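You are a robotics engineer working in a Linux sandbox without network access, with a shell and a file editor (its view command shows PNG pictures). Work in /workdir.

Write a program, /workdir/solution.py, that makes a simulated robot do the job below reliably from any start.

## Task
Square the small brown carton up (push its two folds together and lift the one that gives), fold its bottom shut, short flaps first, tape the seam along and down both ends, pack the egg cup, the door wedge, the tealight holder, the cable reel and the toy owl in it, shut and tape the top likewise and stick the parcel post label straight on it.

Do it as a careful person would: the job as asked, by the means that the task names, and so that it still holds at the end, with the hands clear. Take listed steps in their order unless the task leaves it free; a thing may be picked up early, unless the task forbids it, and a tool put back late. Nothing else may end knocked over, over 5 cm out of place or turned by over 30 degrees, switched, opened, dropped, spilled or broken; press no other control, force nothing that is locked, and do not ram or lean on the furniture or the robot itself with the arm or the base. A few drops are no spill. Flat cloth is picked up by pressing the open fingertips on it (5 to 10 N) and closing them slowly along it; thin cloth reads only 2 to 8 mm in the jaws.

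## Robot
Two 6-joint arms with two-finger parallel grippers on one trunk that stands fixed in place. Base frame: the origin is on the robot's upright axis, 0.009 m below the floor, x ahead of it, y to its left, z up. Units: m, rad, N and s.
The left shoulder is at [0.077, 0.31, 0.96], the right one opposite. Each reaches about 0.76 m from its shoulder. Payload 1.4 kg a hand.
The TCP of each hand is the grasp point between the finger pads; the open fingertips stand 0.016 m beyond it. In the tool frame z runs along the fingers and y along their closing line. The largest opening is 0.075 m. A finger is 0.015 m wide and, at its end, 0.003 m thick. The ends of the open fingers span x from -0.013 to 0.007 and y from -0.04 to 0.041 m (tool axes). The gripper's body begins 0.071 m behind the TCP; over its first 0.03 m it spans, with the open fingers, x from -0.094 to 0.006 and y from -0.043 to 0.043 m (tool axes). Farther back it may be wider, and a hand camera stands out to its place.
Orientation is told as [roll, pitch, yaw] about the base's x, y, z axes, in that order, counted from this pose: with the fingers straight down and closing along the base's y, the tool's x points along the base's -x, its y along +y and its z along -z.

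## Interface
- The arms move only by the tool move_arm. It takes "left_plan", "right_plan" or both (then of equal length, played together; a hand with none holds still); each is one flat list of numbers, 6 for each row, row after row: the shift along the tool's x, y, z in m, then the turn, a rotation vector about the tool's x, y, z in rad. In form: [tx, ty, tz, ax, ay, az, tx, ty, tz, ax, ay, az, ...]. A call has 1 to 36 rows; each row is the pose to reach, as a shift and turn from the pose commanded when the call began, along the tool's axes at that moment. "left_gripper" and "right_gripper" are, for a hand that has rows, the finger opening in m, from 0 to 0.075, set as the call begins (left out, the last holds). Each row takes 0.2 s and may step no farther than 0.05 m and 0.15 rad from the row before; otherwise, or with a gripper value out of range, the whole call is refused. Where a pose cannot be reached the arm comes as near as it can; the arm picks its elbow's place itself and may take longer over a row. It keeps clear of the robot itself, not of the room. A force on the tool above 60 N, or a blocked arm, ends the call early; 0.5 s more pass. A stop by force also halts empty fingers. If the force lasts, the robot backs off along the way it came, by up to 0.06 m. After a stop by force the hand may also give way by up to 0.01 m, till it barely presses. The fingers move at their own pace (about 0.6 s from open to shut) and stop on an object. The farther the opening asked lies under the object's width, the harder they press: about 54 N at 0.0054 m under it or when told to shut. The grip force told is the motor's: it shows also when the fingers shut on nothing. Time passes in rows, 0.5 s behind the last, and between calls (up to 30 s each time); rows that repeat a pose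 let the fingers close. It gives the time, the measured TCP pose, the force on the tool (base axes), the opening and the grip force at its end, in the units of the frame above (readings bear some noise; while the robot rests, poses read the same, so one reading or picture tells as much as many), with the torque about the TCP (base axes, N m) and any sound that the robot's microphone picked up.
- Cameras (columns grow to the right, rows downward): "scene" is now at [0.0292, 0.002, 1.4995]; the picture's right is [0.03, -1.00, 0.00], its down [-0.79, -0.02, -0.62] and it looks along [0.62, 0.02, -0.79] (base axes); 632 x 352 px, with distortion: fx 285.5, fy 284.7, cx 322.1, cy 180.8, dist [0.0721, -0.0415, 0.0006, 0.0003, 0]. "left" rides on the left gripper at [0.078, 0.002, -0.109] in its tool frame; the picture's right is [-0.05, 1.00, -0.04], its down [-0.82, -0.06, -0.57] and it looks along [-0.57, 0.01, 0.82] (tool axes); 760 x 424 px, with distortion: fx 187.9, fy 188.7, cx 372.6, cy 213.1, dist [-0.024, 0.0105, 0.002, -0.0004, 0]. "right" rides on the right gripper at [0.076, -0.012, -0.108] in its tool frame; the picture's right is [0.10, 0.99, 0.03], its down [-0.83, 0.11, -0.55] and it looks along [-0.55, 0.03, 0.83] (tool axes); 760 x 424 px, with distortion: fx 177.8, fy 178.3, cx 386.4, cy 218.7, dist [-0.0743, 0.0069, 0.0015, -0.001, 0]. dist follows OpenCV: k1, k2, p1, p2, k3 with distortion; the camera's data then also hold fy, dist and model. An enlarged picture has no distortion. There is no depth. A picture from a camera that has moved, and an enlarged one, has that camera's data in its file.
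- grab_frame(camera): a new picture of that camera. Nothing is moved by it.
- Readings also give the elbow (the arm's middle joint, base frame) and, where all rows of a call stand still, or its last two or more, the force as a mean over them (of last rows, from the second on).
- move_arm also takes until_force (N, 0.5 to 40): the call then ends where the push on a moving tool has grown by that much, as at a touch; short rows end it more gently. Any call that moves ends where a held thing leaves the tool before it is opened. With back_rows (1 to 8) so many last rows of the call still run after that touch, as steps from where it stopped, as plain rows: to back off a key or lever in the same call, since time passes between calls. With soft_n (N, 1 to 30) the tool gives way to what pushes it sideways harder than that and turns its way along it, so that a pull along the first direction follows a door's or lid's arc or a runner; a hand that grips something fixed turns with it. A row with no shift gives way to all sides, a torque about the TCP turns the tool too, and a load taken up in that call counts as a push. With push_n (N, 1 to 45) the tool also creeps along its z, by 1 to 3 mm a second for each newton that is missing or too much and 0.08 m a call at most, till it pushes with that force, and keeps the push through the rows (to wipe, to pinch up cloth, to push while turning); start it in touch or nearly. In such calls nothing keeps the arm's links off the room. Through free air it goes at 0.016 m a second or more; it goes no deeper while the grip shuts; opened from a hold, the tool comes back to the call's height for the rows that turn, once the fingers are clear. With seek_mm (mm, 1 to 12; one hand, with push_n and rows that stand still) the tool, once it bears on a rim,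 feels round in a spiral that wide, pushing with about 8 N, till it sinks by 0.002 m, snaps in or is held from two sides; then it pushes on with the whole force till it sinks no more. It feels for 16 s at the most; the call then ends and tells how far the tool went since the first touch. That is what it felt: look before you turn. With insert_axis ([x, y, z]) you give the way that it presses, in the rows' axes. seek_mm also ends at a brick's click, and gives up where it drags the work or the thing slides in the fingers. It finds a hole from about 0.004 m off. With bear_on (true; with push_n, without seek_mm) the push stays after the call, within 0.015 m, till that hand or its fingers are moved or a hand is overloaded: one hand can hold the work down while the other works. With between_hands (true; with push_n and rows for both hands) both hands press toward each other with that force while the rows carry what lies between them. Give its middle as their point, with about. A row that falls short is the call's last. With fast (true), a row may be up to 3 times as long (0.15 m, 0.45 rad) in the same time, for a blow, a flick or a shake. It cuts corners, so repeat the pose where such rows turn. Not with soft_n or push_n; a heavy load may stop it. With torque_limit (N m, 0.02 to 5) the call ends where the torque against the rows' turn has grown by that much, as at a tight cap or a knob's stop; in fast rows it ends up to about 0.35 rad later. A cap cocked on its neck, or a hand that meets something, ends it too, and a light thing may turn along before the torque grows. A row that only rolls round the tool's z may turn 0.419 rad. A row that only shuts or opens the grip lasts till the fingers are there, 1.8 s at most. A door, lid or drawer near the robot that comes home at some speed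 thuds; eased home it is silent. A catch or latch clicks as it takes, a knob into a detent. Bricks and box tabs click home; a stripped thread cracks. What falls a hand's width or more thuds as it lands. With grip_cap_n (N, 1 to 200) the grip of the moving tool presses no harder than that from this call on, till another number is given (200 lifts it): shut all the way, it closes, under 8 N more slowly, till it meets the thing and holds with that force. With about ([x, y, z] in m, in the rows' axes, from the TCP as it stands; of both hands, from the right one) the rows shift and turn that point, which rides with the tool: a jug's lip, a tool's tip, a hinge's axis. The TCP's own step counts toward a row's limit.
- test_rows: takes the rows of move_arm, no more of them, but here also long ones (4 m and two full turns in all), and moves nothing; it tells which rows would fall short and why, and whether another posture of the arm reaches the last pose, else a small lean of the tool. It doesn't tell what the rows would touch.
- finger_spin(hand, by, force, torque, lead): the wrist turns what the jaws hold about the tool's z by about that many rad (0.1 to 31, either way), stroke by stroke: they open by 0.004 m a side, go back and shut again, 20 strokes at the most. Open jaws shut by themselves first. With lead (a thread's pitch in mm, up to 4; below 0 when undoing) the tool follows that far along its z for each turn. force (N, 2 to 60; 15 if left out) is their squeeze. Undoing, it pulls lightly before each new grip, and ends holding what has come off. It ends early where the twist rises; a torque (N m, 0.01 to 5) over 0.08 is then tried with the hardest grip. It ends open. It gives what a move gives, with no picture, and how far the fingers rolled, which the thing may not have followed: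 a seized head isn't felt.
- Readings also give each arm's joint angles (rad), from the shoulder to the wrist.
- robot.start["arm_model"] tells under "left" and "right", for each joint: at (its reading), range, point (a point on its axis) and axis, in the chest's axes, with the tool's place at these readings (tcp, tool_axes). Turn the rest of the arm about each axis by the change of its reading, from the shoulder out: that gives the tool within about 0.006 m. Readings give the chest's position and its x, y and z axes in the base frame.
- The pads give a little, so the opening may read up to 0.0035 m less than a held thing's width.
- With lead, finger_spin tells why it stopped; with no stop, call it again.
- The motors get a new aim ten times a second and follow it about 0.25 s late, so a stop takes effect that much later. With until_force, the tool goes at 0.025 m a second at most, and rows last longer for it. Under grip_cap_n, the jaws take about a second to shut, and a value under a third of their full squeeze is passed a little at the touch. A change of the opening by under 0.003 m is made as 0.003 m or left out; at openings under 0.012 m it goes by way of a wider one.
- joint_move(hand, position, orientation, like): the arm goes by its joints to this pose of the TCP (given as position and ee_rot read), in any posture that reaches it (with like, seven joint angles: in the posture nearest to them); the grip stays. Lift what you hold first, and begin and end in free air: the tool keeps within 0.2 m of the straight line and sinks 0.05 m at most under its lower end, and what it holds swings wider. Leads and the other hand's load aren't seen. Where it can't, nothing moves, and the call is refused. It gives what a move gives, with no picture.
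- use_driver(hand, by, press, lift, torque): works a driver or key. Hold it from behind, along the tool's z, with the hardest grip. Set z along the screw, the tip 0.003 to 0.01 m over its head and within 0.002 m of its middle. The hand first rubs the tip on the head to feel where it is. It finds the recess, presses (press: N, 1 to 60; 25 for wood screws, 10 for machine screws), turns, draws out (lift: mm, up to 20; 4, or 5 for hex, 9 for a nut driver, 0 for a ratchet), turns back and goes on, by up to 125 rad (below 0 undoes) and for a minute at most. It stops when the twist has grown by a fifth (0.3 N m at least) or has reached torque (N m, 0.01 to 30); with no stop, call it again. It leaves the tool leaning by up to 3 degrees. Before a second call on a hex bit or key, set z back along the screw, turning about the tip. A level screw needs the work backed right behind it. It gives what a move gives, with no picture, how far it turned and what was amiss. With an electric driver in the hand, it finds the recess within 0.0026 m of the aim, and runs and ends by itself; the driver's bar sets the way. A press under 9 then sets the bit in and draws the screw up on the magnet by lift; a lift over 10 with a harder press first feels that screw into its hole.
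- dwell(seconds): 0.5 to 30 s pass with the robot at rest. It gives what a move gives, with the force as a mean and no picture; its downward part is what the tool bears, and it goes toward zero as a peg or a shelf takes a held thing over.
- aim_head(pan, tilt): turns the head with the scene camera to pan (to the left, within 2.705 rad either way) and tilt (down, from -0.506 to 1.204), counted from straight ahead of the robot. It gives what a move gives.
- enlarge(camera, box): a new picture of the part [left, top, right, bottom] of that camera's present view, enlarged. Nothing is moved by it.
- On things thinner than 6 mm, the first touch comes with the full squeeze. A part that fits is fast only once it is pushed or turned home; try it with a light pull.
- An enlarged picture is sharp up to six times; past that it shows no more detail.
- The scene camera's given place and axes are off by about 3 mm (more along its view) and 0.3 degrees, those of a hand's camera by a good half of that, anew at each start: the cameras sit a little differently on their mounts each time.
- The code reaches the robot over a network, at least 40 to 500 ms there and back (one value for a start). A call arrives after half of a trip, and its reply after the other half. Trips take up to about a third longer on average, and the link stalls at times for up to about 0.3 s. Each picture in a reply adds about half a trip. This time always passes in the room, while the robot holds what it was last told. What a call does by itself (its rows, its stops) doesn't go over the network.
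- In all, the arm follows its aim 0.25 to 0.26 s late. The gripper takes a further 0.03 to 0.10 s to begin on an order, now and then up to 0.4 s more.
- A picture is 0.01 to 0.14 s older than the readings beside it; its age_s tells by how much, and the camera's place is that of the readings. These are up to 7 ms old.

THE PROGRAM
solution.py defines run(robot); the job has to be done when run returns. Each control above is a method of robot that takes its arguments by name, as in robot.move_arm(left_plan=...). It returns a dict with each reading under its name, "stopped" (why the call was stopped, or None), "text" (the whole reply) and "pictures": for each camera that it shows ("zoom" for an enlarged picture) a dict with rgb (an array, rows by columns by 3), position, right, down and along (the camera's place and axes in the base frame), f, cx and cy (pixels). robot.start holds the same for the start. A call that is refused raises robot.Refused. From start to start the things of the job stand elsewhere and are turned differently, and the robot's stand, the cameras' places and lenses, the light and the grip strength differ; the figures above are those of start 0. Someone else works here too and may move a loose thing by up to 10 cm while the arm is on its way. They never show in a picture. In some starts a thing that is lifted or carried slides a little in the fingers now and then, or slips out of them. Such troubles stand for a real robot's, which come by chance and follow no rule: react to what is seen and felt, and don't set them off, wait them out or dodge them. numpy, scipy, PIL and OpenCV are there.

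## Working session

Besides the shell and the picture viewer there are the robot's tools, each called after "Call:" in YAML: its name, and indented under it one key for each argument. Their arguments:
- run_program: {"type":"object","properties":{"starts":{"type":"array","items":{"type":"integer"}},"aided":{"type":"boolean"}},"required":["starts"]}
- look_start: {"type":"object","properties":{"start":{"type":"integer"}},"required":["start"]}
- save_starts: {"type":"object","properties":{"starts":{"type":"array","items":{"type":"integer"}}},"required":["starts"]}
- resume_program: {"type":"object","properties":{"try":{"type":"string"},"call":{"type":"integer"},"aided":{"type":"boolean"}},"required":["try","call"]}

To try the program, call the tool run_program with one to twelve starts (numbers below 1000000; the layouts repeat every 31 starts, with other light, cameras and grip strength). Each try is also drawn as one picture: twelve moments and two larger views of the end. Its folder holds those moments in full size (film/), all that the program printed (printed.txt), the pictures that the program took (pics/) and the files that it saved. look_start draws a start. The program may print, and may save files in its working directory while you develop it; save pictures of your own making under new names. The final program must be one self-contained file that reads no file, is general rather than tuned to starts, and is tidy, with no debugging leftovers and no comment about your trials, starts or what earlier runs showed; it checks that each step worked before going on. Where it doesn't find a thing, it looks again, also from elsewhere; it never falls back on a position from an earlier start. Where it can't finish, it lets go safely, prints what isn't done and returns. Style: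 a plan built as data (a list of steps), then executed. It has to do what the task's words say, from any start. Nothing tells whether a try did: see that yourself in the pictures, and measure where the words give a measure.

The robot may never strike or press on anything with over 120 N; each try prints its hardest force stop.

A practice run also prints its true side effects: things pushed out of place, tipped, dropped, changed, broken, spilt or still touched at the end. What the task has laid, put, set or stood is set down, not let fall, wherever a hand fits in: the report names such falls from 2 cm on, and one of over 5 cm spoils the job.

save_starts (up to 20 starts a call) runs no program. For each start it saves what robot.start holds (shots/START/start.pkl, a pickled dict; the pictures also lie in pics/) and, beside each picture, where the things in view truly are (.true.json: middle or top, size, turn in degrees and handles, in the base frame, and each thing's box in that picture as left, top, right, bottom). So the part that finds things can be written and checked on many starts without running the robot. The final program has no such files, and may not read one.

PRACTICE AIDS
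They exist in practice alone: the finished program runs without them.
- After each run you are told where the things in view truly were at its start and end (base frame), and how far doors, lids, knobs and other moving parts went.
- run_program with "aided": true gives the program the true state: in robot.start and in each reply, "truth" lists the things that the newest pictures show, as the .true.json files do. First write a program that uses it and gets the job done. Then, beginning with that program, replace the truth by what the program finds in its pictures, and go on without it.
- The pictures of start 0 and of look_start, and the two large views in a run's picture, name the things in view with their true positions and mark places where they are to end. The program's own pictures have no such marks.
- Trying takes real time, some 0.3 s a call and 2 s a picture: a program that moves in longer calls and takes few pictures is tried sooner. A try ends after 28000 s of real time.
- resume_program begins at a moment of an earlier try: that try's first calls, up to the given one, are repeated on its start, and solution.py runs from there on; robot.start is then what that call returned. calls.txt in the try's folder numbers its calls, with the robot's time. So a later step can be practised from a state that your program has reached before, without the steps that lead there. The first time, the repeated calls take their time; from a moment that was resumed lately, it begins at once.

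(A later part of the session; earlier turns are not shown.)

Call:
run_program:
  starts: [16,25,28,29,30,31,36,50,54,22,24,58]
  aided: true

```text
start 16: the program ran to its end; ended at 2483 s after 823 calls; force stops 0; side effects: none; picture: runs/070_start16/film.png
truly, at the start (base frame, m): small brown carton middle [0.506, -0.226, 0.746], turned -79.0 degrees; egg cup middle [0.499, 0.053, 0.768], turned -144.0 degrees; small brown carton inside top [0.462, -0.234, 0.823], turned -79.0 degrees; door wedge middle [0.644, 0.119, 0.765], turned -103.0 degrees; tealight holder middle [0.566, 0.048, 0.764], turned -59.0 degrees; cable reel middle [0.587, 0.128, 0.762], turned 107.0 degrees; toy owl middle [0.51, 0.131, 0.767], turned 95.0 degrees; parcel post label middle [0.722, -0.084, 0.819], turned -74.0 degrees; small brown carton left bottom flap middle [0.416, -0.207, 0.752], turned to 0.0 degrees (shut 90.0, open 0.0); small brown carton front bottom flap middle [0.419, -0.243, 0.746], turned to 0.0 degrees (shut 90.0, open 0.0); small brown carton left wall middle [0.5, -0.192, 0.752], turned to 2.0 degrees (shut 90.0, open 0.0); small brown carton back bottom flap middle [0.447, -0.39, 0.755], turned to 0.0 degrees (shut 90.0, open 0.0); small brown carton left top flap middle [0.583, -0.176, 0.752], turned to 0.0 degrees (shut 90.0, open 0.0); small brown carton back wall middle [0.534, -0.374, 0.755], turned to 178.0 degrees (shut 90.0, open 0.0); small brown carton front top flap middle [0.594, -0.21, 0.746], turned to 0.0 degrees (shut 90.0, open 0.0); small brown carton back top flap middle [0.621, -0.357, 0.755], turned to 0.0 degrees (shut 90.0, open 0.0)
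truly, at the end (base frame, m): small brown carton middle [0.521, -0.187, 0.797], turned -88.0 degrees; small brown carton inside top [0.444, -0.19, 0.752], turned -88.0 degrees; toy owl middle [0.404, -0.22, 0.769], turned 116.0 degrees; parcel post label middle [0.413, -0.186, 0.849], turned 2.0 degrees
truly, parts that move: small brown carton left bottom flap turns from 90 (shut) to 0 (open) degrees: 0 at the start, -0.7 to 153.2 on the way, 89.7 at the end; small brown carton front bottom flap turns from 90 (shut) to 0 (open) degrees: 0 at the start, -1.7 to 90.4 on the way, 90 at the end; small brown carton left wall turns from 90 (shut) to 0 (open) degrees: 2 at the start, 2 to 135 on the way, 90.5 at the end; small brown carton back bottom flap turns from 90 (shut) to 0 (open) degrees: 0 at the start, -17.3 to 90.5 on the way, 90 at the end; small brown carton left top flap turns from 90 (shut) to 0 (open) degrees: 0 at the start, -1.5 to 140.6 on the way, 90 at the end; small brown carton back wall turns from 90 (shut) to 0 (open) degrees: 178 at the start, 45 to 178 on the way, 89.5 at the end; small brown carton front top flap turns from 90 (shut) to 0 (open) degrees: 0 at the start, -3.7 to 90.3 on the way, 90.2 at the end; small brown carton back top flap turns from 90 (shut) to 0 (open) degrees: 0 at the start, -17.4 to 90.4 on the way, 90.3 at the end
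The parcel is packed, taped and labelled.

start 25: the program ran to its end; ended at 2754 s after 847 calls; force stops 0; side effects: none; picture: runs/070_start25/film.png
truly, at the start (base frame, m): small brown carton middle [0.502, -0.166, 0.738], turned -102.0 degrees; egg cup middle [0.568, 0.148, 0.762], turned -91.0 degrees; small brown carton inside top [0.459, -0.156, 0.815], turned -102.0 degrees; door wedge middle [0.62, 0.126, 0.758], turned -123.0 degrees; tealight holder middle [0.48, 0.115, 0.757], turned -164.0 degrees; cable reel middle [0.538, 0.093, 0.753], turned -146.0 degrees; toy owl middle [0.479, 0.214, 0.759], turned 14.0 degrees; parcel post label middle [0.753, -0.085, 0.812], turned -91.0 degrees; small brown carton front bottom flap middle [0.416, -0.147, 0.738], turned to 0.0 degrees (shut 90.0, open 0.0); small brown carton left bottom flap middle [0.427, -0.114, 0.745], turned to 0.0 degrees (shut 90.0, open 0.0); small brown carton back bottom flap middle [0.385, -0.294, 0.747], turned to 0.0 degrees (shut 90.0, open 0.0); order tray middle [0.55, 0.131, 0.744], turned 72.0 degrees; small brown carton left wall middle [0.51, -0.131, 0.745], turned to 2.0 degrees (shut 90.0, open 0.0); small brown carton back wall middle [0.472, -0.312, 0.747], turned to 178.0 degrees (shut 90.0, open 0.0); small brown carton left top flap middle [0.593, -0.149, 0.745], turned to 0.0 degrees (shut 90.0, open 0.0); small brown carton front top flap middle [0.589, -0.184, 0.738], turned to 0.0 degrees (shut 90.0, open 0.0)
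truly, at the end (base frame, m): small brown carton middle [0.559, -0.18, 0.789], turned -82.0 degrees; small brown carton inside top [0.483, -0.191, 0.744], turned -82.0 degrees; parcel post label middle [0.449, -0.198, 0.842], turned -171.0 degrees
truly, parts that move: small brown carton front bottom flap turns from 90 (shut) to 0 (open) degrees: 0 at the start, -0.1 to 90.5 on the way, 90 at the end; small brown carton left bottom flap turns from 90 (shut) to 0 (open) degrees: 0 at the start, -0.1 to 157.8 on the way, 89.7 at the end; small brown carton back bottom flap turns from 90 (shut) to 0 (open) degrees: 0 at the start, -16.5 to 90.6 on the way, 90 at the end; small brown carton left wall turns from 90 (shut) to 0 (open) degrees: 2 at the start, 2 to 135 on the way, 89.9 at the end; small brown carton back wall turns from 90 (shut) to 0 (open) degrees: 178 at the start, 45 to 178 on the way, 90.1 at the end; small brown carton left top flap turns from 90 (shut) to 0 (open) degrees: 0 at the start, -1.6 to 136.7 on the way, 90 at the end; small brown carton front top flap turns from 90 (shut) to 0 (open) degrees: 0 at the start, -0.7 to 90.3 on the way, 89.6 at the end; small brown carton back top flap turns from 90 (shut) to 0 (open) degrees: 0 at the start, -21.5 to 90.4 on the way, 90.3 at the end
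fold the short top flaps: a flap has not creased
fold the long top flaps: a fingertip has slipped off its flap
The parcel is packed, taped and labelled.

start 28: the program ran to its end; ended at 2504 s after 866 calls; force stops 0; side effects: none; picture: runs/070_start28/film.png
truly, at the start (base frame, m): small brown carton middle [0.423, -0.161, 0.751], turned -94.0 degrees; egg cup middle [0.494, 0.279, 0.774], turned -18.0 degrees; small brown carton inside top [0.379, -0.158, 0.827], turned -94.0 degrees; door wedge middle [0.466, 0.145, 0.769], turned 161.0 degrees; tealight holder middle [0.457, 0.222, 0.769], turned 97.0 degrees; cable reel middle [0.551, 0.193, 0.766], turned -161.0 degrees; toy owl middle [0.55, 0.287, 0.773], turned 104.0 degrees; parcel post label middle [0.65, -0.051, 0.824], turned -89.0 degrees; small brown carton left bottom flap middle [0.341, -0.12, 0.757], turned to 0.0 degrees (shut 90.0, open 0.0); small brown carton front bottom flap middle [0.334, -0.155, 0.751], turned to 0.0 degrees (shut 90.0, open 0.0); small brown carton left wall middle [0.426, -0.126, 0.757], turned to 2.0 degrees (shut 90.0, open 0.0); small brown carton left top flap middle [0.51, -0.133, 0.757], turned to 0.0 degrees (shut 90.0, open 0.0); small brown carton back bottom flap middle [0.324, -0.305, 0.76], turned to 0.0 degrees (shut 90.0, open 0.0); small brown carton front top flap middle [0.512, -0.168, 0.751], turned to 0.0 degrees (shut 90.0, open 0.0); small brown carton back wall middle [0.412, -0.311, 0.76], turned to 178.0 degrees (shut 90.0, open 0.0); small brown carton back top flap middle [0.501, -0.317, 0.76], turned to 0.0 degrees (shut 90.0, open 0.0)
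truly, at the end (base frame, m): small brown carton middle [0.44, -0.192, 0.801], turned -95.0 degrees; parcel post label middle [0.338, -0.184, 0.854], turned 178.0 degrees; small brown carton right wall middle [0.354, -0.298, 0.801], turned to 89.7 degrees (shut 90.0, open 0.0); small brown carton right top flap middle [0.358, -0.26, 0.848], turned to 90.0 degrees (shut 90.0, open 0.0); small brown carton back top flap middle [0.325, -0.184, 0.852], turned to 90.3 degrees (shut 90.0, open 0.0); small brown carton back wall middle [0.287, -0.181, 0.801], turned to 90.3 degrees (shut 90.0, open 0.0)
truly, parts that move: small brown carton left bottom flap turns from 90 (shut) to 0 (open) degrees: 0 at the start, -0.3 to 155.9 on the way, 89.7 at the end; small brown carton front bottom flap turns from 90 (shut) to 0 (open) degrees: 0 at the start, -0.8 to 90.4 on the way, 90 at the end; small brown carton left wall turns from 90 (shut) to 0 (open) degrees: 2 at the start, 2 to 135 on the way, 89.7 at the end; small brown carton left top flap turns from 90 (shut) to 0 (open) degrees: 0 at the start, -2 to 137.2 on the way, 90 at the end; small brown carton back bottom flap turns from 90 (shut) to 0 (open) degrees: 0 at the start, -18.2 to 90.4 on the way, 90 at the end; small brown carton front top flap turns from 90 (shut) to 0 (open) degrees: 0 at the start, -0.6 to 90.3 on the way, 90.2 at the end; small brown carton back wall turns from 90 (shut) to 0 (open) degrees: 178 at the start, 45 to 178 on the way, 90.3 at the end; small brown carton back top flap turns from 90 (shut) to 0 (open) degrees: 0 at the start, -10.1 to 90.4 on the way, 90.3 at the end
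tape the bottom seam from one end: the move was stopped: stopped in row 9 (right hand): the held thing left the tool; the commanded pose is now the measured one
tape the top seam from one end: the tape gun has slid in the hand
turn the carton end for end: the left arm finds no free way
turn the carton end for end: the left arm finds no free way
The parcel is packed, taped and labelled.

start 29: the program ran to its end; ended at 2380 s after 781 calls; force stops 0; side effects: order tray was pushed out of place; picture: runs/070_start29/film.png
truly, at the start (base frame, m): small brown carton middle [0.419, -0.26, 0.733], turned -90.0 degrees; egg cup middle [0.476, -0.035, 0.758], turned -42.0 degrees; small brown carton inside top [0.374, -0.26, 0.81], turned -90.0 degrees; door wedge middle [0.589, 0.042, 0.751], turned -61.0 degrees; tealight holder middle [0.511, 0.079, 0.75], turned -79.0 degrees; cable reel middle [0.539, 0.008, 0.747], turned 138.0 degrees; toy owl middle [0.458, 0.041, 0.754], turned -49.0 degrees; parcel post label middle [0.644, -0.213, 0.806], turned -94.0 degrees; small brown carton left bottom flap middle [0.334, -0.225, 0.739], turned to 0.0 degrees (shut 90.0, open 0.0); small brown carton front bottom flap middle [0.33, -0.26, 0.733], turned to 0.0 degrees (shut 90.0, open 0.0); small brown carton left wall middle [0.419, -0.225, 0.739], turned to 2.0 degrees (shut 90.0, open 0.0); small brown carton back bottom flap middle [0.329, -0.41, 0.742], turned to 0.0 degrees (shut 90.0, open 0.0); small brown carton back wall middle [0.418, -0.41, 0.742], turned to 178.0 degrees (shut 90.0, open 0.0); small brown carton left top flap middle [0.504, -0.225, 0.739], turned to 0.0 degrees (shut 90.0, open 0.0); small brown carton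 front top flap middle [0.508, -0.26, 0.733], turned to 0.0 degrees (shut 90.0, open 0.0); small brown carton back top flap middle [0.507, -0.41, 0.742], turned to 0.0 degrees (shut 90.0, open 0.0)
truly, at the end (base frame, m): small brown carton middle [0.423, -0.213, 0.784], turned -89.0 degrees; small brown carton inside top [0.346, -0.215, 0.739], turned -89.0 degrees; door wedge middle [0.303, -0.164, 0.754], turned 97.0 degrees; tealight holder middle [0.373, -0.268, 0.754], turned 121.0 degrees; cable reel middle [0.363, -0.175, 0.75], turned 168.0 degrees; toy owl middle [0.308, -0.265, 0.757], turned -145.0 degrees; parcel post label middle [0.311, -0.21, 0.836], turned 2.0 degrees; small brown carton right top flap middle [0.348, -0.288, 0.83], turned to 90.0 degrees (shut 90.0, open 0.0); small brown carton right wall middle [0.348, -0.326, 0.784], turned to 90.0 degrees (shut 90.0, open 0.0); small brown carton back top flap middle [0.308, -0.215, 0.834], turned to 90.3 degrees (shut 90.0, open 0.0); small brown carton back wall middle [0.27, -0.216, 0.783], turned to 90.0 degrees (shut 90.0, open 0.0); small brown carton right bottom flap middle [0.348, -0.288, 0.737], turned to 89.7 degrees (shut 90.0, open 0.0)
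truly, parts that move: small brown carton left bottom flap turns from 90 (shut) to 0 (open) degrees: 0 at the start, -0.9 to 147.9 on the way, 89.7 at the end; small brown carton front bottom flap turns from 90 (shut) to 0 (open) degrees: 0 at the start, -0.6 to 90.4 on the way, 90 at the end; small brown carton left wall turns from 90 (shut) to 0 (open) degrees: 2 at the start, 2 to 135 on the way, 90 at the end; small brown carton back bottom flap turns from 90 (shut) to 0 (open) degrees: 0 at the start, -6.4 to 90.4 on the way, 90 at the end; small brown carton back wall turns from 90 (shut) to 0 (open) degrees: 178 at the start, 45 to 178 on the way, 90 at the end; small brown carton left top flap turns from 90 (shut) to 0 (open) degrees: 0 at the start, -1.4 to 137.4 on the way, 90 at the end; small brown carton front top flap turns from 90 (shut) to 0 (open) degrees: 0 at the start, -1.5 to 90.3 on the way, 89.9 at the end; small brown carton back top flap turns from 90 (shut) to 0 (open) degrees: 0 at the start, -5.5 to 90.4 on the way, 90.3 at the end
turn the carton end for end: the move was stopped: out of reach
turn the carton end for end: the move was stopped: out of reach
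turn the carton end for end: the move was stopped: out of reach
turn the carton end for end: the move was stopped: out of reach
turn the carton end for end: the move was stopped: out of reach
turn the carton end for end: the move was stopped: out of reach
turn the carton end for end: the move was stopped: out of reach
pack the door wedge: the move was stopped: stopped in row 6 (left hand): the held thing left the tool; the commanded pose is now the measured one
pack the door wedge: the door wedge has slipped out of the hand
fold the long top flaps: the carton has been moved
fold the long top flaps: the left arm finds no free way
turn the carton end for end: the left arm finds no free way
The parcel is packed, taped and labelled.

start 30: the program ran to its end; ended at 2521 s after 826 calls; force stops 0; side effects: none; picture: runs/070_start30/film.png
truly, at the start (base frame, m): small brown carton middle [0.461, -0.049, 0.742], turned -92.0 degrees; egg cup middle [0.553, 0.235, 0.765], turned 95.0 degrees; small brown carton inside top [0.416, -0.047, 0.818], turned -92.0 degrees; door wedge middle [0.646, 0.319, 0.761], turned 136.0 degrees; tealight holder middle [0.558, 0.305, 0.76], turned 80.0 degrees; cable reel middle [0.612, 0.268, 0.756], turned -44.0 degrees; toy owl middle [0.495, 0.26, 0.763], turned -51.0 degrees; parcel post label middle [0.695, 0.044, 0.815], turned -86.0 degrees; small brown carton front bottom flap middle [0.372, -0.046, 0.742], turned to 0.0 degrees (shut 90.0, open 0.0); small brown carton left bottom flap middle [0.377, -0.011, 0.748], turned to 0.0 degrees (shut 90.0, open 0.0); small brown carton back bottom flap middle [0.366, -0.195, 0.751], turned to 0.0 degrees (shut 90.0, open 0.0); small brown carton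 left wall middle [0.462, -0.014, 0.748], turned to 2.0 degrees (shut 90.0, open 0.0); order tray middle [0.586, 0.286, 0.748], turned 127.0 degrees; small brown carton back wall middle [0.455, -0.199, 0.751], turned to 178.0 degrees (shut 90.0, open 0.0); small brown carton left top flap middle [0.547, -0.017, 0.748], turned to 0.0 degrees (shut 90.0, open 0.0); small brown carton front top flap middle [0.549, -0.052, 0.742], turned to 0.0 degrees (shut 90.0, open 0.0)
truly, at the end (base frame, m): small brown carton middle [0.511, -0.193, 0.792], turned -87.0 degrees; toy owl middle [0.408, -0.244, 0.767], turned -129.0 degrees; parcel post label middle [0.392, -0.188, 0.845], turned 3.0 degrees
truly, parts that move: small brown carton front bottom flap turns from 90 (shut) to 0 (open) degrees: 0 at the start, -2.1 to 90.3 on the way, 90 at the end; small brown carton left bottom flap turns from 90 (shut) to 0 (open) degrees: 0 at the start, 0 to 148.3 on the way, 89.7 at the end; small brown carton back bottom flap turns from 90 (shut) to 0 (open) degrees: 0 at the start, -17.2 to 90.3 on the way, 90 at the end; small brown carton left wall turns from 90 (shut) to 0 (open) degrees: 2 at the start, 2 to 135 on the way, 90.2 at the end; small brown carton back wall turns from 90 (shut) to 0 (open) degrees: 178 at the start, 45 to 178 on the way, 89.8 at the end; small brown carton left top flap turns from 90 (shut) to 0 (open) degrees: 0 at the start, -3.5 to 138.1 on the way, 90 at the end; small brown carton front top flap turns from 90 (shut) to 0 (open) degrees: 0 at the start, -1.7 to 90.3 on the way, 90.1 at the end; small brown carton back top flap turns from 90 (shut) to 0 (open) degrees: 0 at the start, -15.9 to 90.5 on the way, 90.3 at the end
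pack the cable reel: the cable reel has been moved
The parcel is packed, taped and labelled.

start 31: the program ran to its end; ended at 2559 s after 842 calls; force stops 0; side effects: none; picture: runs/070_start31/film.png
truly, at the start (base frame, m): small brown carton middle [0.521, -0.143, 0.751], turned -82.0 degrees; egg cup middle [0.568, 0.104, 0.775], turned 25.0 degrees; small brown carton inside top [0.477, -0.149, 0.827], turned -82.0 degrees; door wedge middle [0.442, 0.177, 0.767], turned 55.0 degrees; tealight holder middle [0.473, 0.108, 0.767], turned -14.0 degrees; cable reel middle [0.508, 0.167, 0.765], turned -167.0 degrees; toy owl middle [0.519, 0.07, 0.772], turned 157.0 degrees; parcel post label middle [0.753, -0.106, 0.824], turned -77.0 degrees; small brown carton back bottom flap middle [0.453, -0.303, 0.76], turned to 0.0 degrees (shut 90.0, open 0.0); small brown carton back wall middle [0.541, -0.291, 0.76], turned to 178.0 degrees (shut 90.0, open 0.0); order tray middle [0.491, 0.131, 0.756], turned -132.0 degrees
truly, at the end (base frame, m): small brown carton middle [0.569, -0.196, 0.801], turned -85.0 degrees; small brown carton inside top [0.493, -0.203, 0.757], turned -85.0 degrees; toy owl middle [0.461, -0.246, 0.775], turned 34.0 degrees; parcel post label middle [0.455, -0.209, 0.854], turned 6.0 degrees
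truly, parts that move: small brown carton back bottom flap turns from 90 (shut) to 0 (open) degrees: 0 at the start, -15.3 to 90.4 on the way, 90 at the end; small brown carton back wall turns from 90 (shut) to 0 (open) degrees: 178 at the start, 45 to 178 on the way, 88.7 at the end; small brown carton left top flap turns from 90 (shut) to 0 (open) degrees: 0 at the start, -1.5 to 145.7 on the way, 90 at the end; small brown carton left wall turns from 90 (shut) to 0 (open) degrees: 2 at the start, 2 to 135 on the way, 91.3 at the end; small brown carton left bottom flap turns from 90 (shut) to 0 (open) degrees: 0 at the start, -0.2 to 144.8 on the way, 89.7 at the end; small brown carton front bottom flap turns from 90 (shut) to 0 (open) degrees: 0 at the start, -0.4 to 90.3 on the way, 90 at the end; small brown carton front top flap turns from 90 (shut) to 0 (open) degrees: 0 at the start, -2.1 to 90.3 on the way, 90.2 at the end; small brown carton back top flap turns from 90 (shut) to 0 (open) degrees: 0 at the start, -17.7 to 90.4 on the way, 90.3 at the end
pack the tealight holder: the move was stopped: out of reach
The parcel is packed, taped and labelled.

start 36: the program ran to its end; ended at 2686 s after 803 calls; force stops 0; side effects: none; picture: runs/070_start36/film.png
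truly, at the start (base frame, m): small brown carton middle [0.487, -0.072, 0.747], turned -75.0 degrees; egg cup middle [0.559, 0.182, 0.769], turned -156.0 degrees; small brown carton inside top [0.444, -0.084, 0.824], turned -75.0 degrees; door wedge middle [0.62, 0.312, 0.766], turned 145.0 degrees; tealight holder middle [0.576, 0.246, 0.764], turned 179.0 degrees; cable reel middle [0.67, 0.229, 0.762], turned 19.0 degrees; toy owl middle [0.653, 0.153, 0.769], turned -177.0 degrees; parcel post label middle [0.736, 0.014, 0.821], turned -95.0 degrees; small brown carton left bottom flap middle [0.396, -0.061, 0.754], turned to 0.0 degrees (shut 90.0, open 0.0); small brown carton front bottom flap middle [0.401, -0.096, 0.747], turned to 0.0 degrees (shut 90.0, open 0.0); small brown carton left wall middle [0.478, -0.039, 0.754], turned to 2.0 degrees (shut 90.0, open 0.0); small brown carton back bottom flap middle [0.441, -0.241, 0.756], turned to 0.0 degrees (shut 90.0, open 0.0); small brown carton back wall middle [0.527, -0.217, 0.756], turned to 178.0 degrees (shut 90.0, open 0.0); small brown carton left top flap middle [0.559, -0.016, 0.754], turned to 0.0 degrees (shut 90.0, open 0.0); small brown carton front top flap middle [0.573, -0.049, 0.747], turned to 0.0 degrees (shut 90.0, open 0.0); small brown carton back top flap middle [0.612, -0.193, 0.756], turned to 0.0 degrees (shut 90.0, open 0.0)
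truly, at the end (base frame, m): small brown carton middle [0.538, -0.165, 0.798], turned -84.0 degrees; small brown carton inside top [0.462, -0.173, 0.753], turned -84.0 degrees; parcel post label middle [0.434, -0.175, 0.85], turned -174.0 degrees
truly, parts that move: small brown carton left bottom flap turns from 90 (shut) to 0 (open) degrees: 0 at the start, -0.1 to 155.7 on the way, 89.7 at the end; small brown carton front bottom flap turns from 90 (shut) to 0 (open) degrees: 0 at the start, -1.9 to 90.4 on the way, 90 at the end; small brown carton left wall turns from 90 (shut) to 0 (open) degrees: 2 at the start, 2 to 135 on the way, 90.1 at the end; small brown carton back bottom flap turns from 90 (shut) to 0 (open) degrees: 0 at the start, -18.3 to 90.5 on the way, 90 at the end; small brown carton back wall turns from 90 (shut) to 0 (open) degrees: 178 at the start, 45 to 178 on the way, 89.9 at the end; small brown carton left top flap turns from 90 (shut) to 0 (open) degrees: 0 at the start, -1.5 to 138 on the way, 90 at the end; small brown carton front top flap turns from 90 (shut) to 0 (open) degrees: 0 at the start, -0.2 to 90.5 on the way, 90 at the end; small brown carton back top flap turns from 90 (shut) to 0 (open) degrees: 0 at the start, -17.9 to 90.6 on the way, 90.3 at the end
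The parcel is packed, taped and labelled.

start 50: the program ran to its end; ended at 1595 s after 524 calls; force stops 0; side effects: none; picture: runs/070_start50/film.png
truly, at the start (base frame, m): small brown carton middle [0.545, -0.185, 0.736], turned -103.0 degrees; egg cup middle [0.646, 0.052, 0.76], turned -55.0 degrees; small brown carton inside top [0.501, -0.175, 0.813], turned -103.0 degrees; door wedge middle [0.555, 0.172, 0.755], turned 19.0 degrees; tealight holder middle [0.563, 0.109, 0.753], turned 134.0 degrees; cable reel middle [0.629, 0.117, 0.751], turned -73.0 degrees; toy owl middle [0.587, 0.05, 0.757], turned 126.0 degrees; parcel post label middle [0.755, -0.122, 0.81], turned -89.0 degrees; small brown carton front bottom flap middle [0.458, -0.164, 0.736], turned to 0.0 degrees (shut 90.0, open 0.0); small brown carton back bottom flap middle [0.424, -0.31, 0.746], turned to 0.0 degrees (shut 90.0, open 0.0); small brown carton left bottom flap middle [0.47, -0.131, 0.743], turned to 0.0 degrees (shut 90.0, open 0.0); small brown carton right bottom flap middle [0.42, -0.345, 0.739], turned to -0.0 degrees (shut 90.0, open 0.0); small brown carton back wall middle [0.51, -0.331, 0.746], turned to 178.0 degrees (shut 90.0, open 0.0); small brown carton left wall middle [0.553, -0.151, 0.743], turned to 2.0 degrees (shut 90.0, open 0.0); small brown carton front top flap middle [0.631, -0.205, 0.736], turned to 0.0 degrees (shut 90.0, open 0.0); small brown carton left top flap middle [0.636, -0.17, 0.743], turned to 0.0 degrees (shut 90.0, open 0.0)
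truly, at the end (base frame, m): small brown carton middle [0.362, -0.287, 0.787], turned 81.0 degrees; door wedge middle [0.471, -0.09, 0.751], turned -44.0 degrees; tealight holder middle [0.567, 0.132, 0.753], turned 132.0 degrees; cable reel middle [0.634, 0.138, 0.751], turned -75.0 degrees; toy owl middle [0.589, 0.073, 0.757], turned 124.0 degrees; parcel post label middle [0.755, -0.122, 0.81], turned -89.0 degrees; small brown carton left top flap middle [0.422, -0.409, 0.872], turned to 1.1 degrees (shut 90.0, open 0.0); small brown carton front top flap middle [0.363, -0.287, 0.876], turned to 1.0 degrees (shut 90.0, open 0.0); small brown carton left wall middle [0.422, -0.409, 0.787], turned to 90.2 degrees (shut 90.0, open 0.0); small brown carton left bottom flap middle [0.427, -0.372, 0.745], turned to 96.8 degrees (shut 90.0, open 0.0)
truly, parts that move: small brown carton front bottom flap turns from 90 (shut) to 0 (open) degrees: 0 at the start, -1.2 to 91 on the way, 90.8 at the end; small brown carton back bottom flap turns from 90 (shut) to 0 (open) degrees: 0 at the start, -17.9 to 91 on the way, 90.7 at the end; small brown carton left bottom flap turns from 90 (shut) to 0 (open) degrees: 0 at the start, -0.5 to 146.1 on the way, 96.8 at the end; small brown carton right bottom flap turns from 90 (shut) to 0 (open) degrees: -0 at the start, -0 to 165.2 on the way, 98.4 at the end; small brown carton back wall turns from 90 (shut) to 0 (open) degrees: 178 at the start, 45 to 178 on the way, 89.8 at the end; small brown carton left wall turns from 90 (shut) to 0 (open) degrees: 2 at the start, 2 to 135 on the way, 90.2 at the end; small brown carton front top flap turns from 90 (shut) to 0 (open) degrees: 0 at the start, -3.5 to 1.3 on the way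, 1 at the end; small brown carton left top flap turns from 90 (shut) to 0 (open) degrees: 0 at the start, 0 to 1.2 on the way, 1.1 at the end
fold the short bottom flaps: the left arm finds no free way
pack the door wedge: the door wedge has been moved
pack the door wedge: the door wedge has been moved
pack the door wedge: the door wedge has been moved
pack the door wedge: the door wedge has been moved
pack the door wedge: the door wedge has been moved
pack the door wedge: the door wedge has been moved
pack the door wedge: the door wedge has been moved
pack the door wedge: the door wedge has been moved
pack the door wedge: the door wedge has been moved
pack the door wedge: the door wedge has been moved
Not done: pack the door wedge; pack the tealight holder; pack the cable reel; pack the toy owl; fold the short top flaps; fold the long top flaps; tape the top seam from one end; turn the carton end for end; tape the top seam from the other end; stick the label on; put the tape gun back.

start 54: the program ran to its end; ended at 2858 s after 998 calls; force stops 0; side effects: none; picture: runs/070_start54/film.png
truly, at the start (base frame, m): small brown carton middle [0.488, -0.156, 0.739], turned -108.0 degrees; egg cup middle [0.573, 0.132, 0.761], turned -161.0 degrees; small brown carton inside top [0.446, -0.142, 0.816], turned -108.0 degrees; door wedge middle [0.49, 0.157, 0.756], turned 135.0 degrees; tealight holder middle [0.637, 0.215, 0.758], turned -145.0 degrees; cable reel middle [0.537, 0.188, 0.753], turned 13.0 degrees; toy owl middle [0.658, 0.153, 0.761], turned 85.0 degrees; parcel post label middle [0.754, -0.112, 0.812], turned -123.0 degrees; blue tape gun middle [0.483, -0.524, 0.766], turned -22.0 degrees; small brown carton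 right bottom flap middle [0.35, -0.305, 0.741], turned to -0.0 degrees (shut 90.0, open 0.0); small brown carton right wall middle [0.431, -0.332, 0.741], turned to 2.0 degrees (shut 90.0, open 0.0); small brown carton back wall middle [0.442, -0.298, 0.748], turned to 178.0 degrees (shut 90.0, open 0.0); small brown carton back bottom flap middle [0.357, -0.271, 0.748], turned to 0.0 degrees (shut 90.0, open 0.0); small brown carton back top flap middle [0.526, -0.326, 0.748], turned to 0.0 degrees (shut 90.0, open 0.0)
truly, at the end (base frame, m): small brown carton middle [0.491, -0.213, 0.789], turned -86.0 degrees; small brown carton inside top [0.414, -0.218, 0.745], turned -86.0 degrees; toy owl middle [0.385, -0.256, 0.764], turned -18.0 degrees; parcel post label middle [0.383, -0.219, 0.843], turned 3.0 degrees; small brown carton right top flap middle [0.419, -0.29, 0.836], turned to 90.0 degrees (shut 90.0, open 0.0); small brown carton right wall middle [0.421, -0.328, 0.79], turned to 91.3 degrees (shut 90.0, open 0.0); small brown carton back wall middle [0.337, -0.219, 0.79], turned to 88.7 degrees (shut 90.0, open 0.0); small brown carton back top flap middle [0.375, -0.217, 0.84], turned to 90.3 degrees (shut 90.0, open 0.0)
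truly, parts that move: small brown carton right bottom flap turns from 90 (shut) to 0 (open) degrees: -0 at the start, -0.5 to 150.1 on the way, 89.7 at the end; small brown carton right wall turns from 90 (shut) to 0 (open) degrees: 2 at the start, 2 to 135 on the way, 91.3 at the end; small brown carton back wall turns from 90 (shut) to 0 (open) degrees: 178 at the start, 45 to 178 on the way, 88.7 at the end; small brown carton back bottom flap turns from 90 (shut) to 0 (open) degrees: 0 at the start, -15.2 to 90.5 on the way, 90 at the end; small brown carton back top flap turns from 90 (shut) to 0 (open) degrees: 0 at the start, -14.9 to 90.3 on the way, 90.3 at the end; small brown carton left top flap turns from 90 (shut) to 0 (open) degrees: 0 at the start, -1.4 to 148 on the way, 90 at the end; small brown carton left wall turns from 90 (shut) to 0 (open) degrees: 2 at the start, 2 to 135 on the way, 91.3 at the end; small brown carton front top flap turns from 90 (shut) to 0 (open) degrees: 0 at the start, -1.3 to 90.3 on the way, 90.2 at the end
tape the bottom seam from one end: the tape has not stuck to the end
tape the bottom seam from the other end: the tape has not stuck to the end
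tape the bottom seam from the other end: the tape has not stuck to the end
pack the door wedge: the door wedge has been moved
pack the door wedge: the door wedge has been moved
pack the door wedge: the door wedge has been moved
pack the tealight holder: the tealight holder is not to be seen in the carton
The parcel is packed, taped and labelled.

start 22: the program ran to its end; ended at 2218 s after 753 calls; force stops 0; side effects: none; picture: runs/070_start22/film.png
truly, at the start (base frame, m): small brown carton middle [0.393, -0.171, 0.732], turned -75.0 degrees; egg cup middle [0.484, 0.1, 0.753], turned 12.0 degrees; small brown carton inside top [0.35, -0.183, 0.808], turned -75.0 degrees; door wedge middle [0.343, 0.149, 0.749], turned 41.0 degrees; tealight holder middle [0.37, 0.08, 0.75], turned -138.0 degrees; cable reel middle [0.426, 0.146, 0.746], turned 11.0 degrees; toy owl middle [0.447, 0.05, 0.753], turned -59.0 degrees; parcel post label middle [0.629, -0.025, 0.805], turned -102.0 degrees; small brown carton left wall middle [0.384, -0.137, 0.738], turned to 2.0 degrees (shut 90.0, open 0.0); small brown carton left bottom flap middle [0.302, -0.16, 0.738], turned to 0.0 degrees (shut 90.0, open 0.0); small brown carton front bottom flap middle [0.307, -0.195, 0.732], turned to 0.0 degrees (shut 90.0, open 0.0); small brown carton left top flap middle [0.465, -0.115, 0.738], turned to 0.0 degrees (shut 90.0, open 0.0); small brown carton front top flap middle [0.478, -0.148, 0.732], turned to 0.0 degrees (shut 90.0, open 0.0); small brown carton back wall middle [0.432, -0.316, 0.741], turned to 178.0 degrees (shut 90.0, open 0.0); small brown carton back bottom flap middle [0.347, -0.339, 0.741], turned to 0.0 degrees (shut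 90.0, open 0.0); small brown carton back top flap middle [0.518, -0.292, 0.741], turned to 0.0 degrees (shut 90.0, open 0.0)
truly, at the end (base frame, m): small brown carton middle [0.467, -0.184, 0.782], turned -88.0 degrees; small brown carton inside top [0.39, -0.186, 0.738], turned -88.0 degrees; parcel post label middle [0.357, -0.189, 0.836], turned -179.0 degrees; small brown carton right wall middle [0.394, -0.298, 0.782], turned to 89.6 degrees (shut 90.0, open 0.0); small brown carton right top flap middle [0.393, -0.26, 0.829], turned to 90.0 degrees (shut 90.0, open 0.0)
truly, parts that move: small brown carton left wall turns from 90 (shut) to 0 (open) degrees: 2 at the start, 2 to 135 on the way, 89.6 at the end; small brown carton left bottom flap turns from 90 (shut) to 0 (open) degrees: 0 at the start, -0.6 to 161.3 on the way, 89.7 at the end; small brown carton front bottom flap turns from 90 (shut) to 0 (open) degrees: 0 at the start, -1.1 to 90.7 on the way, 90 at the end; small brown carton left top flap turns from 90 (shut) to 0 (open) degrees: 0 at the start, -1.5 to 135.7 on the way, 90 at the end; small brown carton front top flap turns from 90 (shut) to 0 (open) degrees: 0 at the start, -1 to 90.3 on the way, 90 at the end; small brown carton back wall turns from 90 (shut) to 0 (open) degrees: 178 at the start, 45 to 178 on the way, 90.4 at the end; small brown carton back bottom flap turns from 90 (shut) to 0 (open) degrees: 0 at the start, -11.1 to 90.8 on the way, 90 at the end; small brown carton back top flap turns from 90 (shut) to 0 (open) degrees: 0 at the start, -10.4 to 90.4 on the way, 90.3 at the end
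pack the door wedge: the door wedge is not in the hand
The parcel is packed, taped and labelled.

start 24: the program ran to its end; ended at 2620 s after 957 calls; force stops 0; side effects: none; picture: runs/070_start24/film.png
truly, at the start (base frame, m): small brown carton middle [0.395, -0.141, 0.745], turned -87.0 degrees; egg cup middle [0.504, 0.074, 0.768], turned 45.0 degrees; small brown carton inside top [0.35, -0.144, 0.821], turned -87.0 degrees; door wedge middle [0.489, 0.22, 0.763], turned 176.0 degrees; tealight holder middle [0.516, 0.152, 0.762], turned 101.0 degrees; cable reel middle [0.445, 0.138, 0.759], turned 48.0 degrees; toy owl middle [0.417, 0.086, 0.766], turned 142.0 degrees; parcel post label middle [0.666, -0.142, 0.818], turned -81.0 degrees; small brown carton left bottom flap middle [0.308, -0.111, 0.751], turned to 0.0 degrees (shut 90.0, open 0.0); small brown carton front bottom flap middle [0.306, -0.146, 0.745], turned to 0.0 degrees (shut 90.0, open 0.0); small brown carton left wall middle [0.393, -0.106, 0.751], turned to 2.0 degrees (shut 90.0, open 0.0); small brown carton back bottom flap middle [0.314, -0.296, 0.754], turned to 0.0 degrees (shut 90.0, open 0.0); small brown carton back wall middle [0.402, -0.291, 0.754], turned to 178.0 degrees (shut 90.0, open 0.0); small brown carton left top flap middle [0.478, -0.102, 0.751], turned to 0.0 degrees (shut 90.0, open 0.0); small brown carton front top flap middle [0.484, -0.137, 0.745], turned to 0.0 degrees (shut 90.0, open 0.0); small brown carton back top flap middle [0.491, -0.287, 0.754], turned to 0.0 degrees (shut 90.0, open 0.0)
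truly, at the end (base frame, m): small brown carton middle [0.432, -0.176, 0.869], turned 99.0 degrees; egg cup middle [0.504, 0.074, 0.768], turned 45.0 degrees; small brown carton inside top [0.357, -0.188, 0.914], turned 99.0 degrees; door wedge middle [0.489, 0.22, 0.763], turned 176.0 degrees; tealight holder middle [0.516, 0.152, 0.762], turned 101.0 degrees; cable reel middle [0.445, 0.138, 0.759], turned 48.0 degrees; toy owl middle [0.417, 0.086, 0.766], turned 142.0 degrees; parcel post label middle [0.666, -0.142, 0.818], turned -81.0 degrees; small brown carton left wall middle [0.374, -0.299, 0.869], turned to 90.5 degrees (shut 90.0, open 0.0); small brown carton left bottom flap middle [0.368, -0.261, 0.914], turned to 92.5 degrees (shut 90.0, open 0.0); small brown carton back wall middle [0.281, -0.201, 0.869], turned to 89.5 degrees (shut 90.0, open 0.0); blue tape gun middle [0.393, -0.667, 0.772], turned -129.0 degrees; small brown carton back bottom flap middle [0.319, -0.195, 0.92], turned to 90.4 degrees (shut 90.0, open 0.0); small brown carton left top flap middle [0.374, -0.298, 0.784], turned to 1.0 degrees (shut 90.0, open 0.0); small brown carton back top flap middle [0.282, -0.201, 0.78], turned to 2.2 degrees (shut 90.0, open 0.0)
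truly, parts that move: small brown carton left bottom flap turns from 90 (shut) to 0 (open) degrees: 0 at the start, -0.9 to 152.6 on the way, 92.5 at the end; small brown carton front bottom flap turns from 90 (shut) to 0 (open) degrees: 0 at the start, -3 to 90.5 on the way, 90.5 at the end; small brown carton left wall turns from 90 (shut) to 0 (open) degrees: 2 at the start, 2 to 135 on the way, 90.5 at the end; small brown carton back bottom flap turns from 90 (shut) to 0 (open) degrees: 0 at the start, -11.9 to 90.5 on the way, 90.4 at the end; small brown carton back wall turns from 90 (shut) to 0 (open) degrees: 178 at the start, 45 to 178 on the way, 89.5 at the end; small brown carton left top flap turns from 90 (shut) to 0 (open) degrees: 0 at the start, 0 to 1.3 on the way, 1 at the end; small brown carton front top flap turns from 90 (shut) to 0 (open) degrees: 0 at the start, -1.1 to 5 on the way, -0.1 at the end; small brown carton back top flap turns from 90 (shut) to 0 (open) degrees: 0 at the start, -0.7 to 2.3 on the way, 2.2 at the end
calibrate the right hand: the right hand does not find the carton where the head saw it
fold the short bottom flaps: the carton has been moved
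tape the bottom seam from one end: the roller has slipped off the edge
tape the bottom seam from one end: the roller has slipped off the edge
tape the bottom seam from one end: the roller has slipped off the edge
tape the bottom seam from one end: the roller has slipped off the edge
tape the bottom seam from one end: the move was stopped: stopped in row 12 (right hand): the held thing left the tool; the commanded pose is now the measured one
tape the bottom seam from one end: the move was stopped: stopped in row 7 (right hand): the held thing left the tool; the commanded pose is now the measured one
turn the carton end for end: the move was stopped: out of reach
tape the bottom seam from the other end: the roller has slipped off the edge
tape the bottom seam from the other end: the roller has slipped off the edge
tape the bottom seam from the other end: the roller has slipped off the edge
tape the bottom seam from the other end: the roller has slipped off the edge
tape the bottom seam from the other end: the roller has slipped off the edge
tape the bottom seam from the other end: the move was stopped: stopped in row 5 (right hand): the held thing left the tool; the commanded pose is now the measured one
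tape the bottom seam from the other end: the roller has slipped off the edge
tape the bottom seam from the other end: the roller has slipped off the edge
tape the bottom seam from the other end: the move was stopped: stopped in row 7 (right hand): the held thing left the tool; the commanded pose is now the measured one

start 58: the program ran to its end; ended at 2533 s after 826 calls; force stops 0; side effects: none; picture: runs/070_start58/film.png
truly, at the start (base frame, m): small brown carton middle [0.435, -0.118, 0.738], turned -90.0 degrees; egg cup middle [0.447, 0.188, 0.76], turned 20.0 degrees; small brown carton inside top [0.391, -0.118, 0.814], turned -90.0 degrees; door wedge middle [0.608, 0.197, 0.756], turned 66.0 degrees; tealight holder middle [0.543, 0.119, 0.755], turned 110.0 degrees; cable reel middle [0.543, 0.202, 0.752], turned 62.0 degrees; toy owl middle [0.461, 0.125, 0.76], turned -75.0 degrees; parcel post label middle [0.652, -0.018, 0.811], turned -83.0 degrees; small brown carton front bottom flap middle [0.347, -0.118, 0.738], turned to 0.0 degrees (shut 90.0, open 0.0); small brown carton left bottom flap middle [0.351, -0.083, 0.744], turned to 0.0 degrees (shut 90.0, open 0.0); small brown carton back bottom flap middle [0.345, -0.268, 0.747], turned to 0.0 degrees (shut 90.0, open 0.0); small brown carton left wall middle [0.436, -0.083, 0.744], turned to 2.0 degrees (shut 90.0, open 0.0); small brown carton back wall middle [0.434, -0.268, 0.747], turned to 178.0 degrees (shut 90.0, open 0.0); small brown carton left top flap middle [0.521, -0.084, 0.744], turned to 0.0 degrees (shut 90.0, open 0.0); small brown carton front top flap middle [0.524, -0.119, 0.738], turned to 0.0 degrees (shut 90.0, open 0.0); small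 brown carton back top flap middle [0.523, -0.269, 0.747], turned to 0.0 degrees (shut 90.0, open 0.0)
truly, at the end (base frame, m): small brown carton middle [0.45, -0.197, 0.788], turned -95.0 degrees; parcel post label middle [0.343, -0.19, 0.842], turned 176.0 degrees; small brown carton right wall middle [0.364, -0.302, 0.788], turned to 89.7 degrees (shut 90.0, open 0.0); small brown carton right top flap middle [0.368, -0.264, 0.835], turned to 90.0 degrees (shut 90.0, open 0.0); small brown carton back top flap middle [0.335, -0.188, 0.839], turned to 90.3 degrees (shut 90.0, open 0.0); small brown carton back wall middle [0.297, -0.185, 0.788], turned to 90.3 degrees (shut 90.0, open 0.0)
truly, parts that move: small brown carton front bottom flap turns from 90 (shut) to 0 (open) degrees: 0 at the start, -1.7 to 90.3 on the way, 90 at the end; small brown carton left bottom flap turns from 90 (shut) to 0 (open) degrees: 0 at the start, -0.5 to 151.5 on the way, 89.7 at the end; small brown carton back bottom flap turns from 90 (shut) to 0 (open) degrees: 0 at the start, -17.2 to 90.4 on the way, 90 at the end; small brown carton left wall turns from 90 (shut) to 0 (open) degrees: 2 at the start, 2 to 135 on the way, 89.7 at the end; small brown carton back wall turns from 90 (shut) to 0 (open) degrees: 178 at the start, 45 to 178 on the way, 90.3 at the end; small brown carton left top flap turns from 90 (shut) to 0 (open) degrees: 0 at the start, -1.1 to 137.1 on the way, 90 at the end; small brown carton front top flap turns from 90 (shut) to 0 (open) degrees: 0 at the start, -0.7 to 90.3 on the way, 90.2 at the end; small brown carton back top flap turns from 90 (shut) to 0 (open) degrees: 0 at the start, -16.2 to 90.4 on the way, 90.3 at the end
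fold the long top flaps: the move was stopped: stopped in row 22 (left hand): the held thing left the tool; the commanded pose is now the measured one
The parcel is packed, taped and labelled.
```

```bash
cd /workdir; ./lg 070_start50 150 | grep -av '^carton\|^ true\|^>>' | awk '/pack the door wedge/,0' | head -24; ./lg 070_start54 150 | grep -a 'hover door\|item door' | head -24 | tr '\n' ';'; echo; sed -n '/^def turned_part/,/^GUN_BALLS/p' src/find.py
```

```text
===== pack the door wedge attempt 0 call 410 t 1376.0 cpu 53
item door wedge [0.561 0.197 0.764] 0.0007
choose grip_for_packing r [0, 30] 1301.00 [1000 1000]
pass over left (180, 16, 0) [1.01 4.17]
item door wedge [0.561 0.197 0.764] 0.0006
item door wedge [0.561 0.197 0.764] 0.0005
hover door wedge [0 0 0] 0.5
take left door wedge 0.035 0.034 [2 -1 1]
item door wedge [0.468 -0.087 0.760] 0.0007
choose grip_for_packing r [180, 30] 0.00 
item door wedge [0.468 -0.088 0.760] 0.0007
item door wedge [0.449 -0.061 0.760] 0.0006
hover door wedge [-19 26 1] 172.9
XXXXX the door wedge has been moved call 430
===== pack the door wedge attempt 1 call 434 t 1430.2 cpu 55
item door wedge [0.468 -0.087 0.760] 0.0005
item door wedge [0.468 -0.087 0.760] 0.0007
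choose grip_for_packing r [180, 30] 0.09 
item door wedge [0.468 -0.088 0.760] 0.0007
item door wedge [0.448 -0.063 0.760] 0.0006
hover door wedge [-20 25 1] 172.9
XXXXX the door wedge has been moved call 440
===== pack the door wedge attempt 2 call 444 t 1447.5 cpu 56
item door wedge [0.468 -0.087 0.760] 0.0005
item door wedge [0.490 0.158 0.761] 0.0024;item door wedge [0.490 0.159 0.761] 0.0024;item door wedge [0.490 0.159 0.761] 0.0024;item door wedge [0.490 0.160 0.761] 0.0022;hover door wedge [0 2 0] 0.8;item door wedge [0.385 -0.109 0.757] 0.0016;item door wedge [0.385 -0.109 0.757] 0.0016;item door wedge [0.473 -0.101 0.757] 0.0019;hover door wedge [88 8 0] 0.3;item door wedge [0.480 -0.106 0.757] 0.0019;item door wedge [0.472 -0.104 0.757] 0.0016;item door wedge [0.472 -0.104 0.757] 0.0015;item door wedge [0.501 -0.114 0.757] 0.0004;hover door wedge [30 -10 -1] 179.0;item door wedge [0.472 -0.104 0.757] 0.0020;item door wedge [0.472 -0.104 0.757] 0.0015;item door wedge [0.472 -0.104 0.757] 0.0015;item door wedge [0.501 -0.114 0.757] 0.0004;hover door wedge [29 -10 -1] 179.3;item door wedge [0.472 -0.104 0.757] 0.0020;item door wedge [0.472 -0.104 0.757] 0.0016;item door wedge [0.472 -0.104 0.757] 0.0015;item door wedge [0.468 -0.105 0.757] 0.0009;hover door wedge [-4 -1 -1] 5.7;
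def turned_part(*rings):
    return np.vstack([ring(*r) for r in rings])


# Each thing's colour and the points of its hull, from the middle of its foot.
ITEMS = {'egg cup': (YELLOW, turned_part((.02, 0), (.023, .042))),
         'door wedge': (BLUE, vec(*[(x, y, z) for x, z in ((-.04, 0), (-.04, .032), (.04, 0), (.04, .003)) for y in (-.017, .017)])),
         'tealight holder': (PINK, turned_part((.024, 0), (.0275, .012), (.0225, .031))),
         'cable reel': (GREEN, turned_part((.026, 0), (.026, .026))),
         'toy owl': (PURPLE, turned_part((.014, .003), (.02, .014), (.02, .024), (.016, .034), (.008, .041)))}


def see_item(view, level, name, floor):
    """A box round the thing; floor(eye, point) gives the height that it would stand at, or None where it cannot be."""
    colour, hull = ITEMS[name]
    half, fits = np.ptp(hull, axis=0) / 2, []
    long = int(half[0] > 1.5 * half[1])
    masks = [bridged(opened(coloured(view, level, colour + vec(0, 0, more)), 3), 12 * millimetre(view, level)) for more in (0, 0.12)]
    for patch in (patch for mask in masks for patch in patches(view, mask, level + half[2], 0.0004, 0.008)):
        foot = floor(view.pose.p, patch.pose.p)
        for turn in () if foot is None else (0, math.pi)[:1 + long]:
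            def pose(x):
                return level_pose(*patch.pose.p[:2] + x[:2], foot, long * (bearing(patch.pose.R[:, 0]) + turn + x[2]))

            x, misfit = fit_hulls(view, [patch], lambda x: [pose(x).at(hull * (1 + x[3]))], vec(.03, .03, 1, .03))
            fits.append((misfit + 0.02 * abs(x[3]), Box(pose(x) * Pose(half * UP), half * (1 + x[3]))))
    misfit, box = min(fits, key=lambda fit: fit[0], default=(1, None))
    log('item', name, box and box.pose.p, '%.4f' % misfit)  # DEV
    return box if misfit < 0.009 else None


# The gun's axes: the origin in its handle, x toward its roller and z along its roll's axle.
AXLE = vec(0.127, 0.0265, 0)
HUB = AXLE + ring(0.0357, 0.028)
GUN_BALLS = np.array([[x, 0, 0, .021] for x in (-.045, -.015, .015, .05)] +
```

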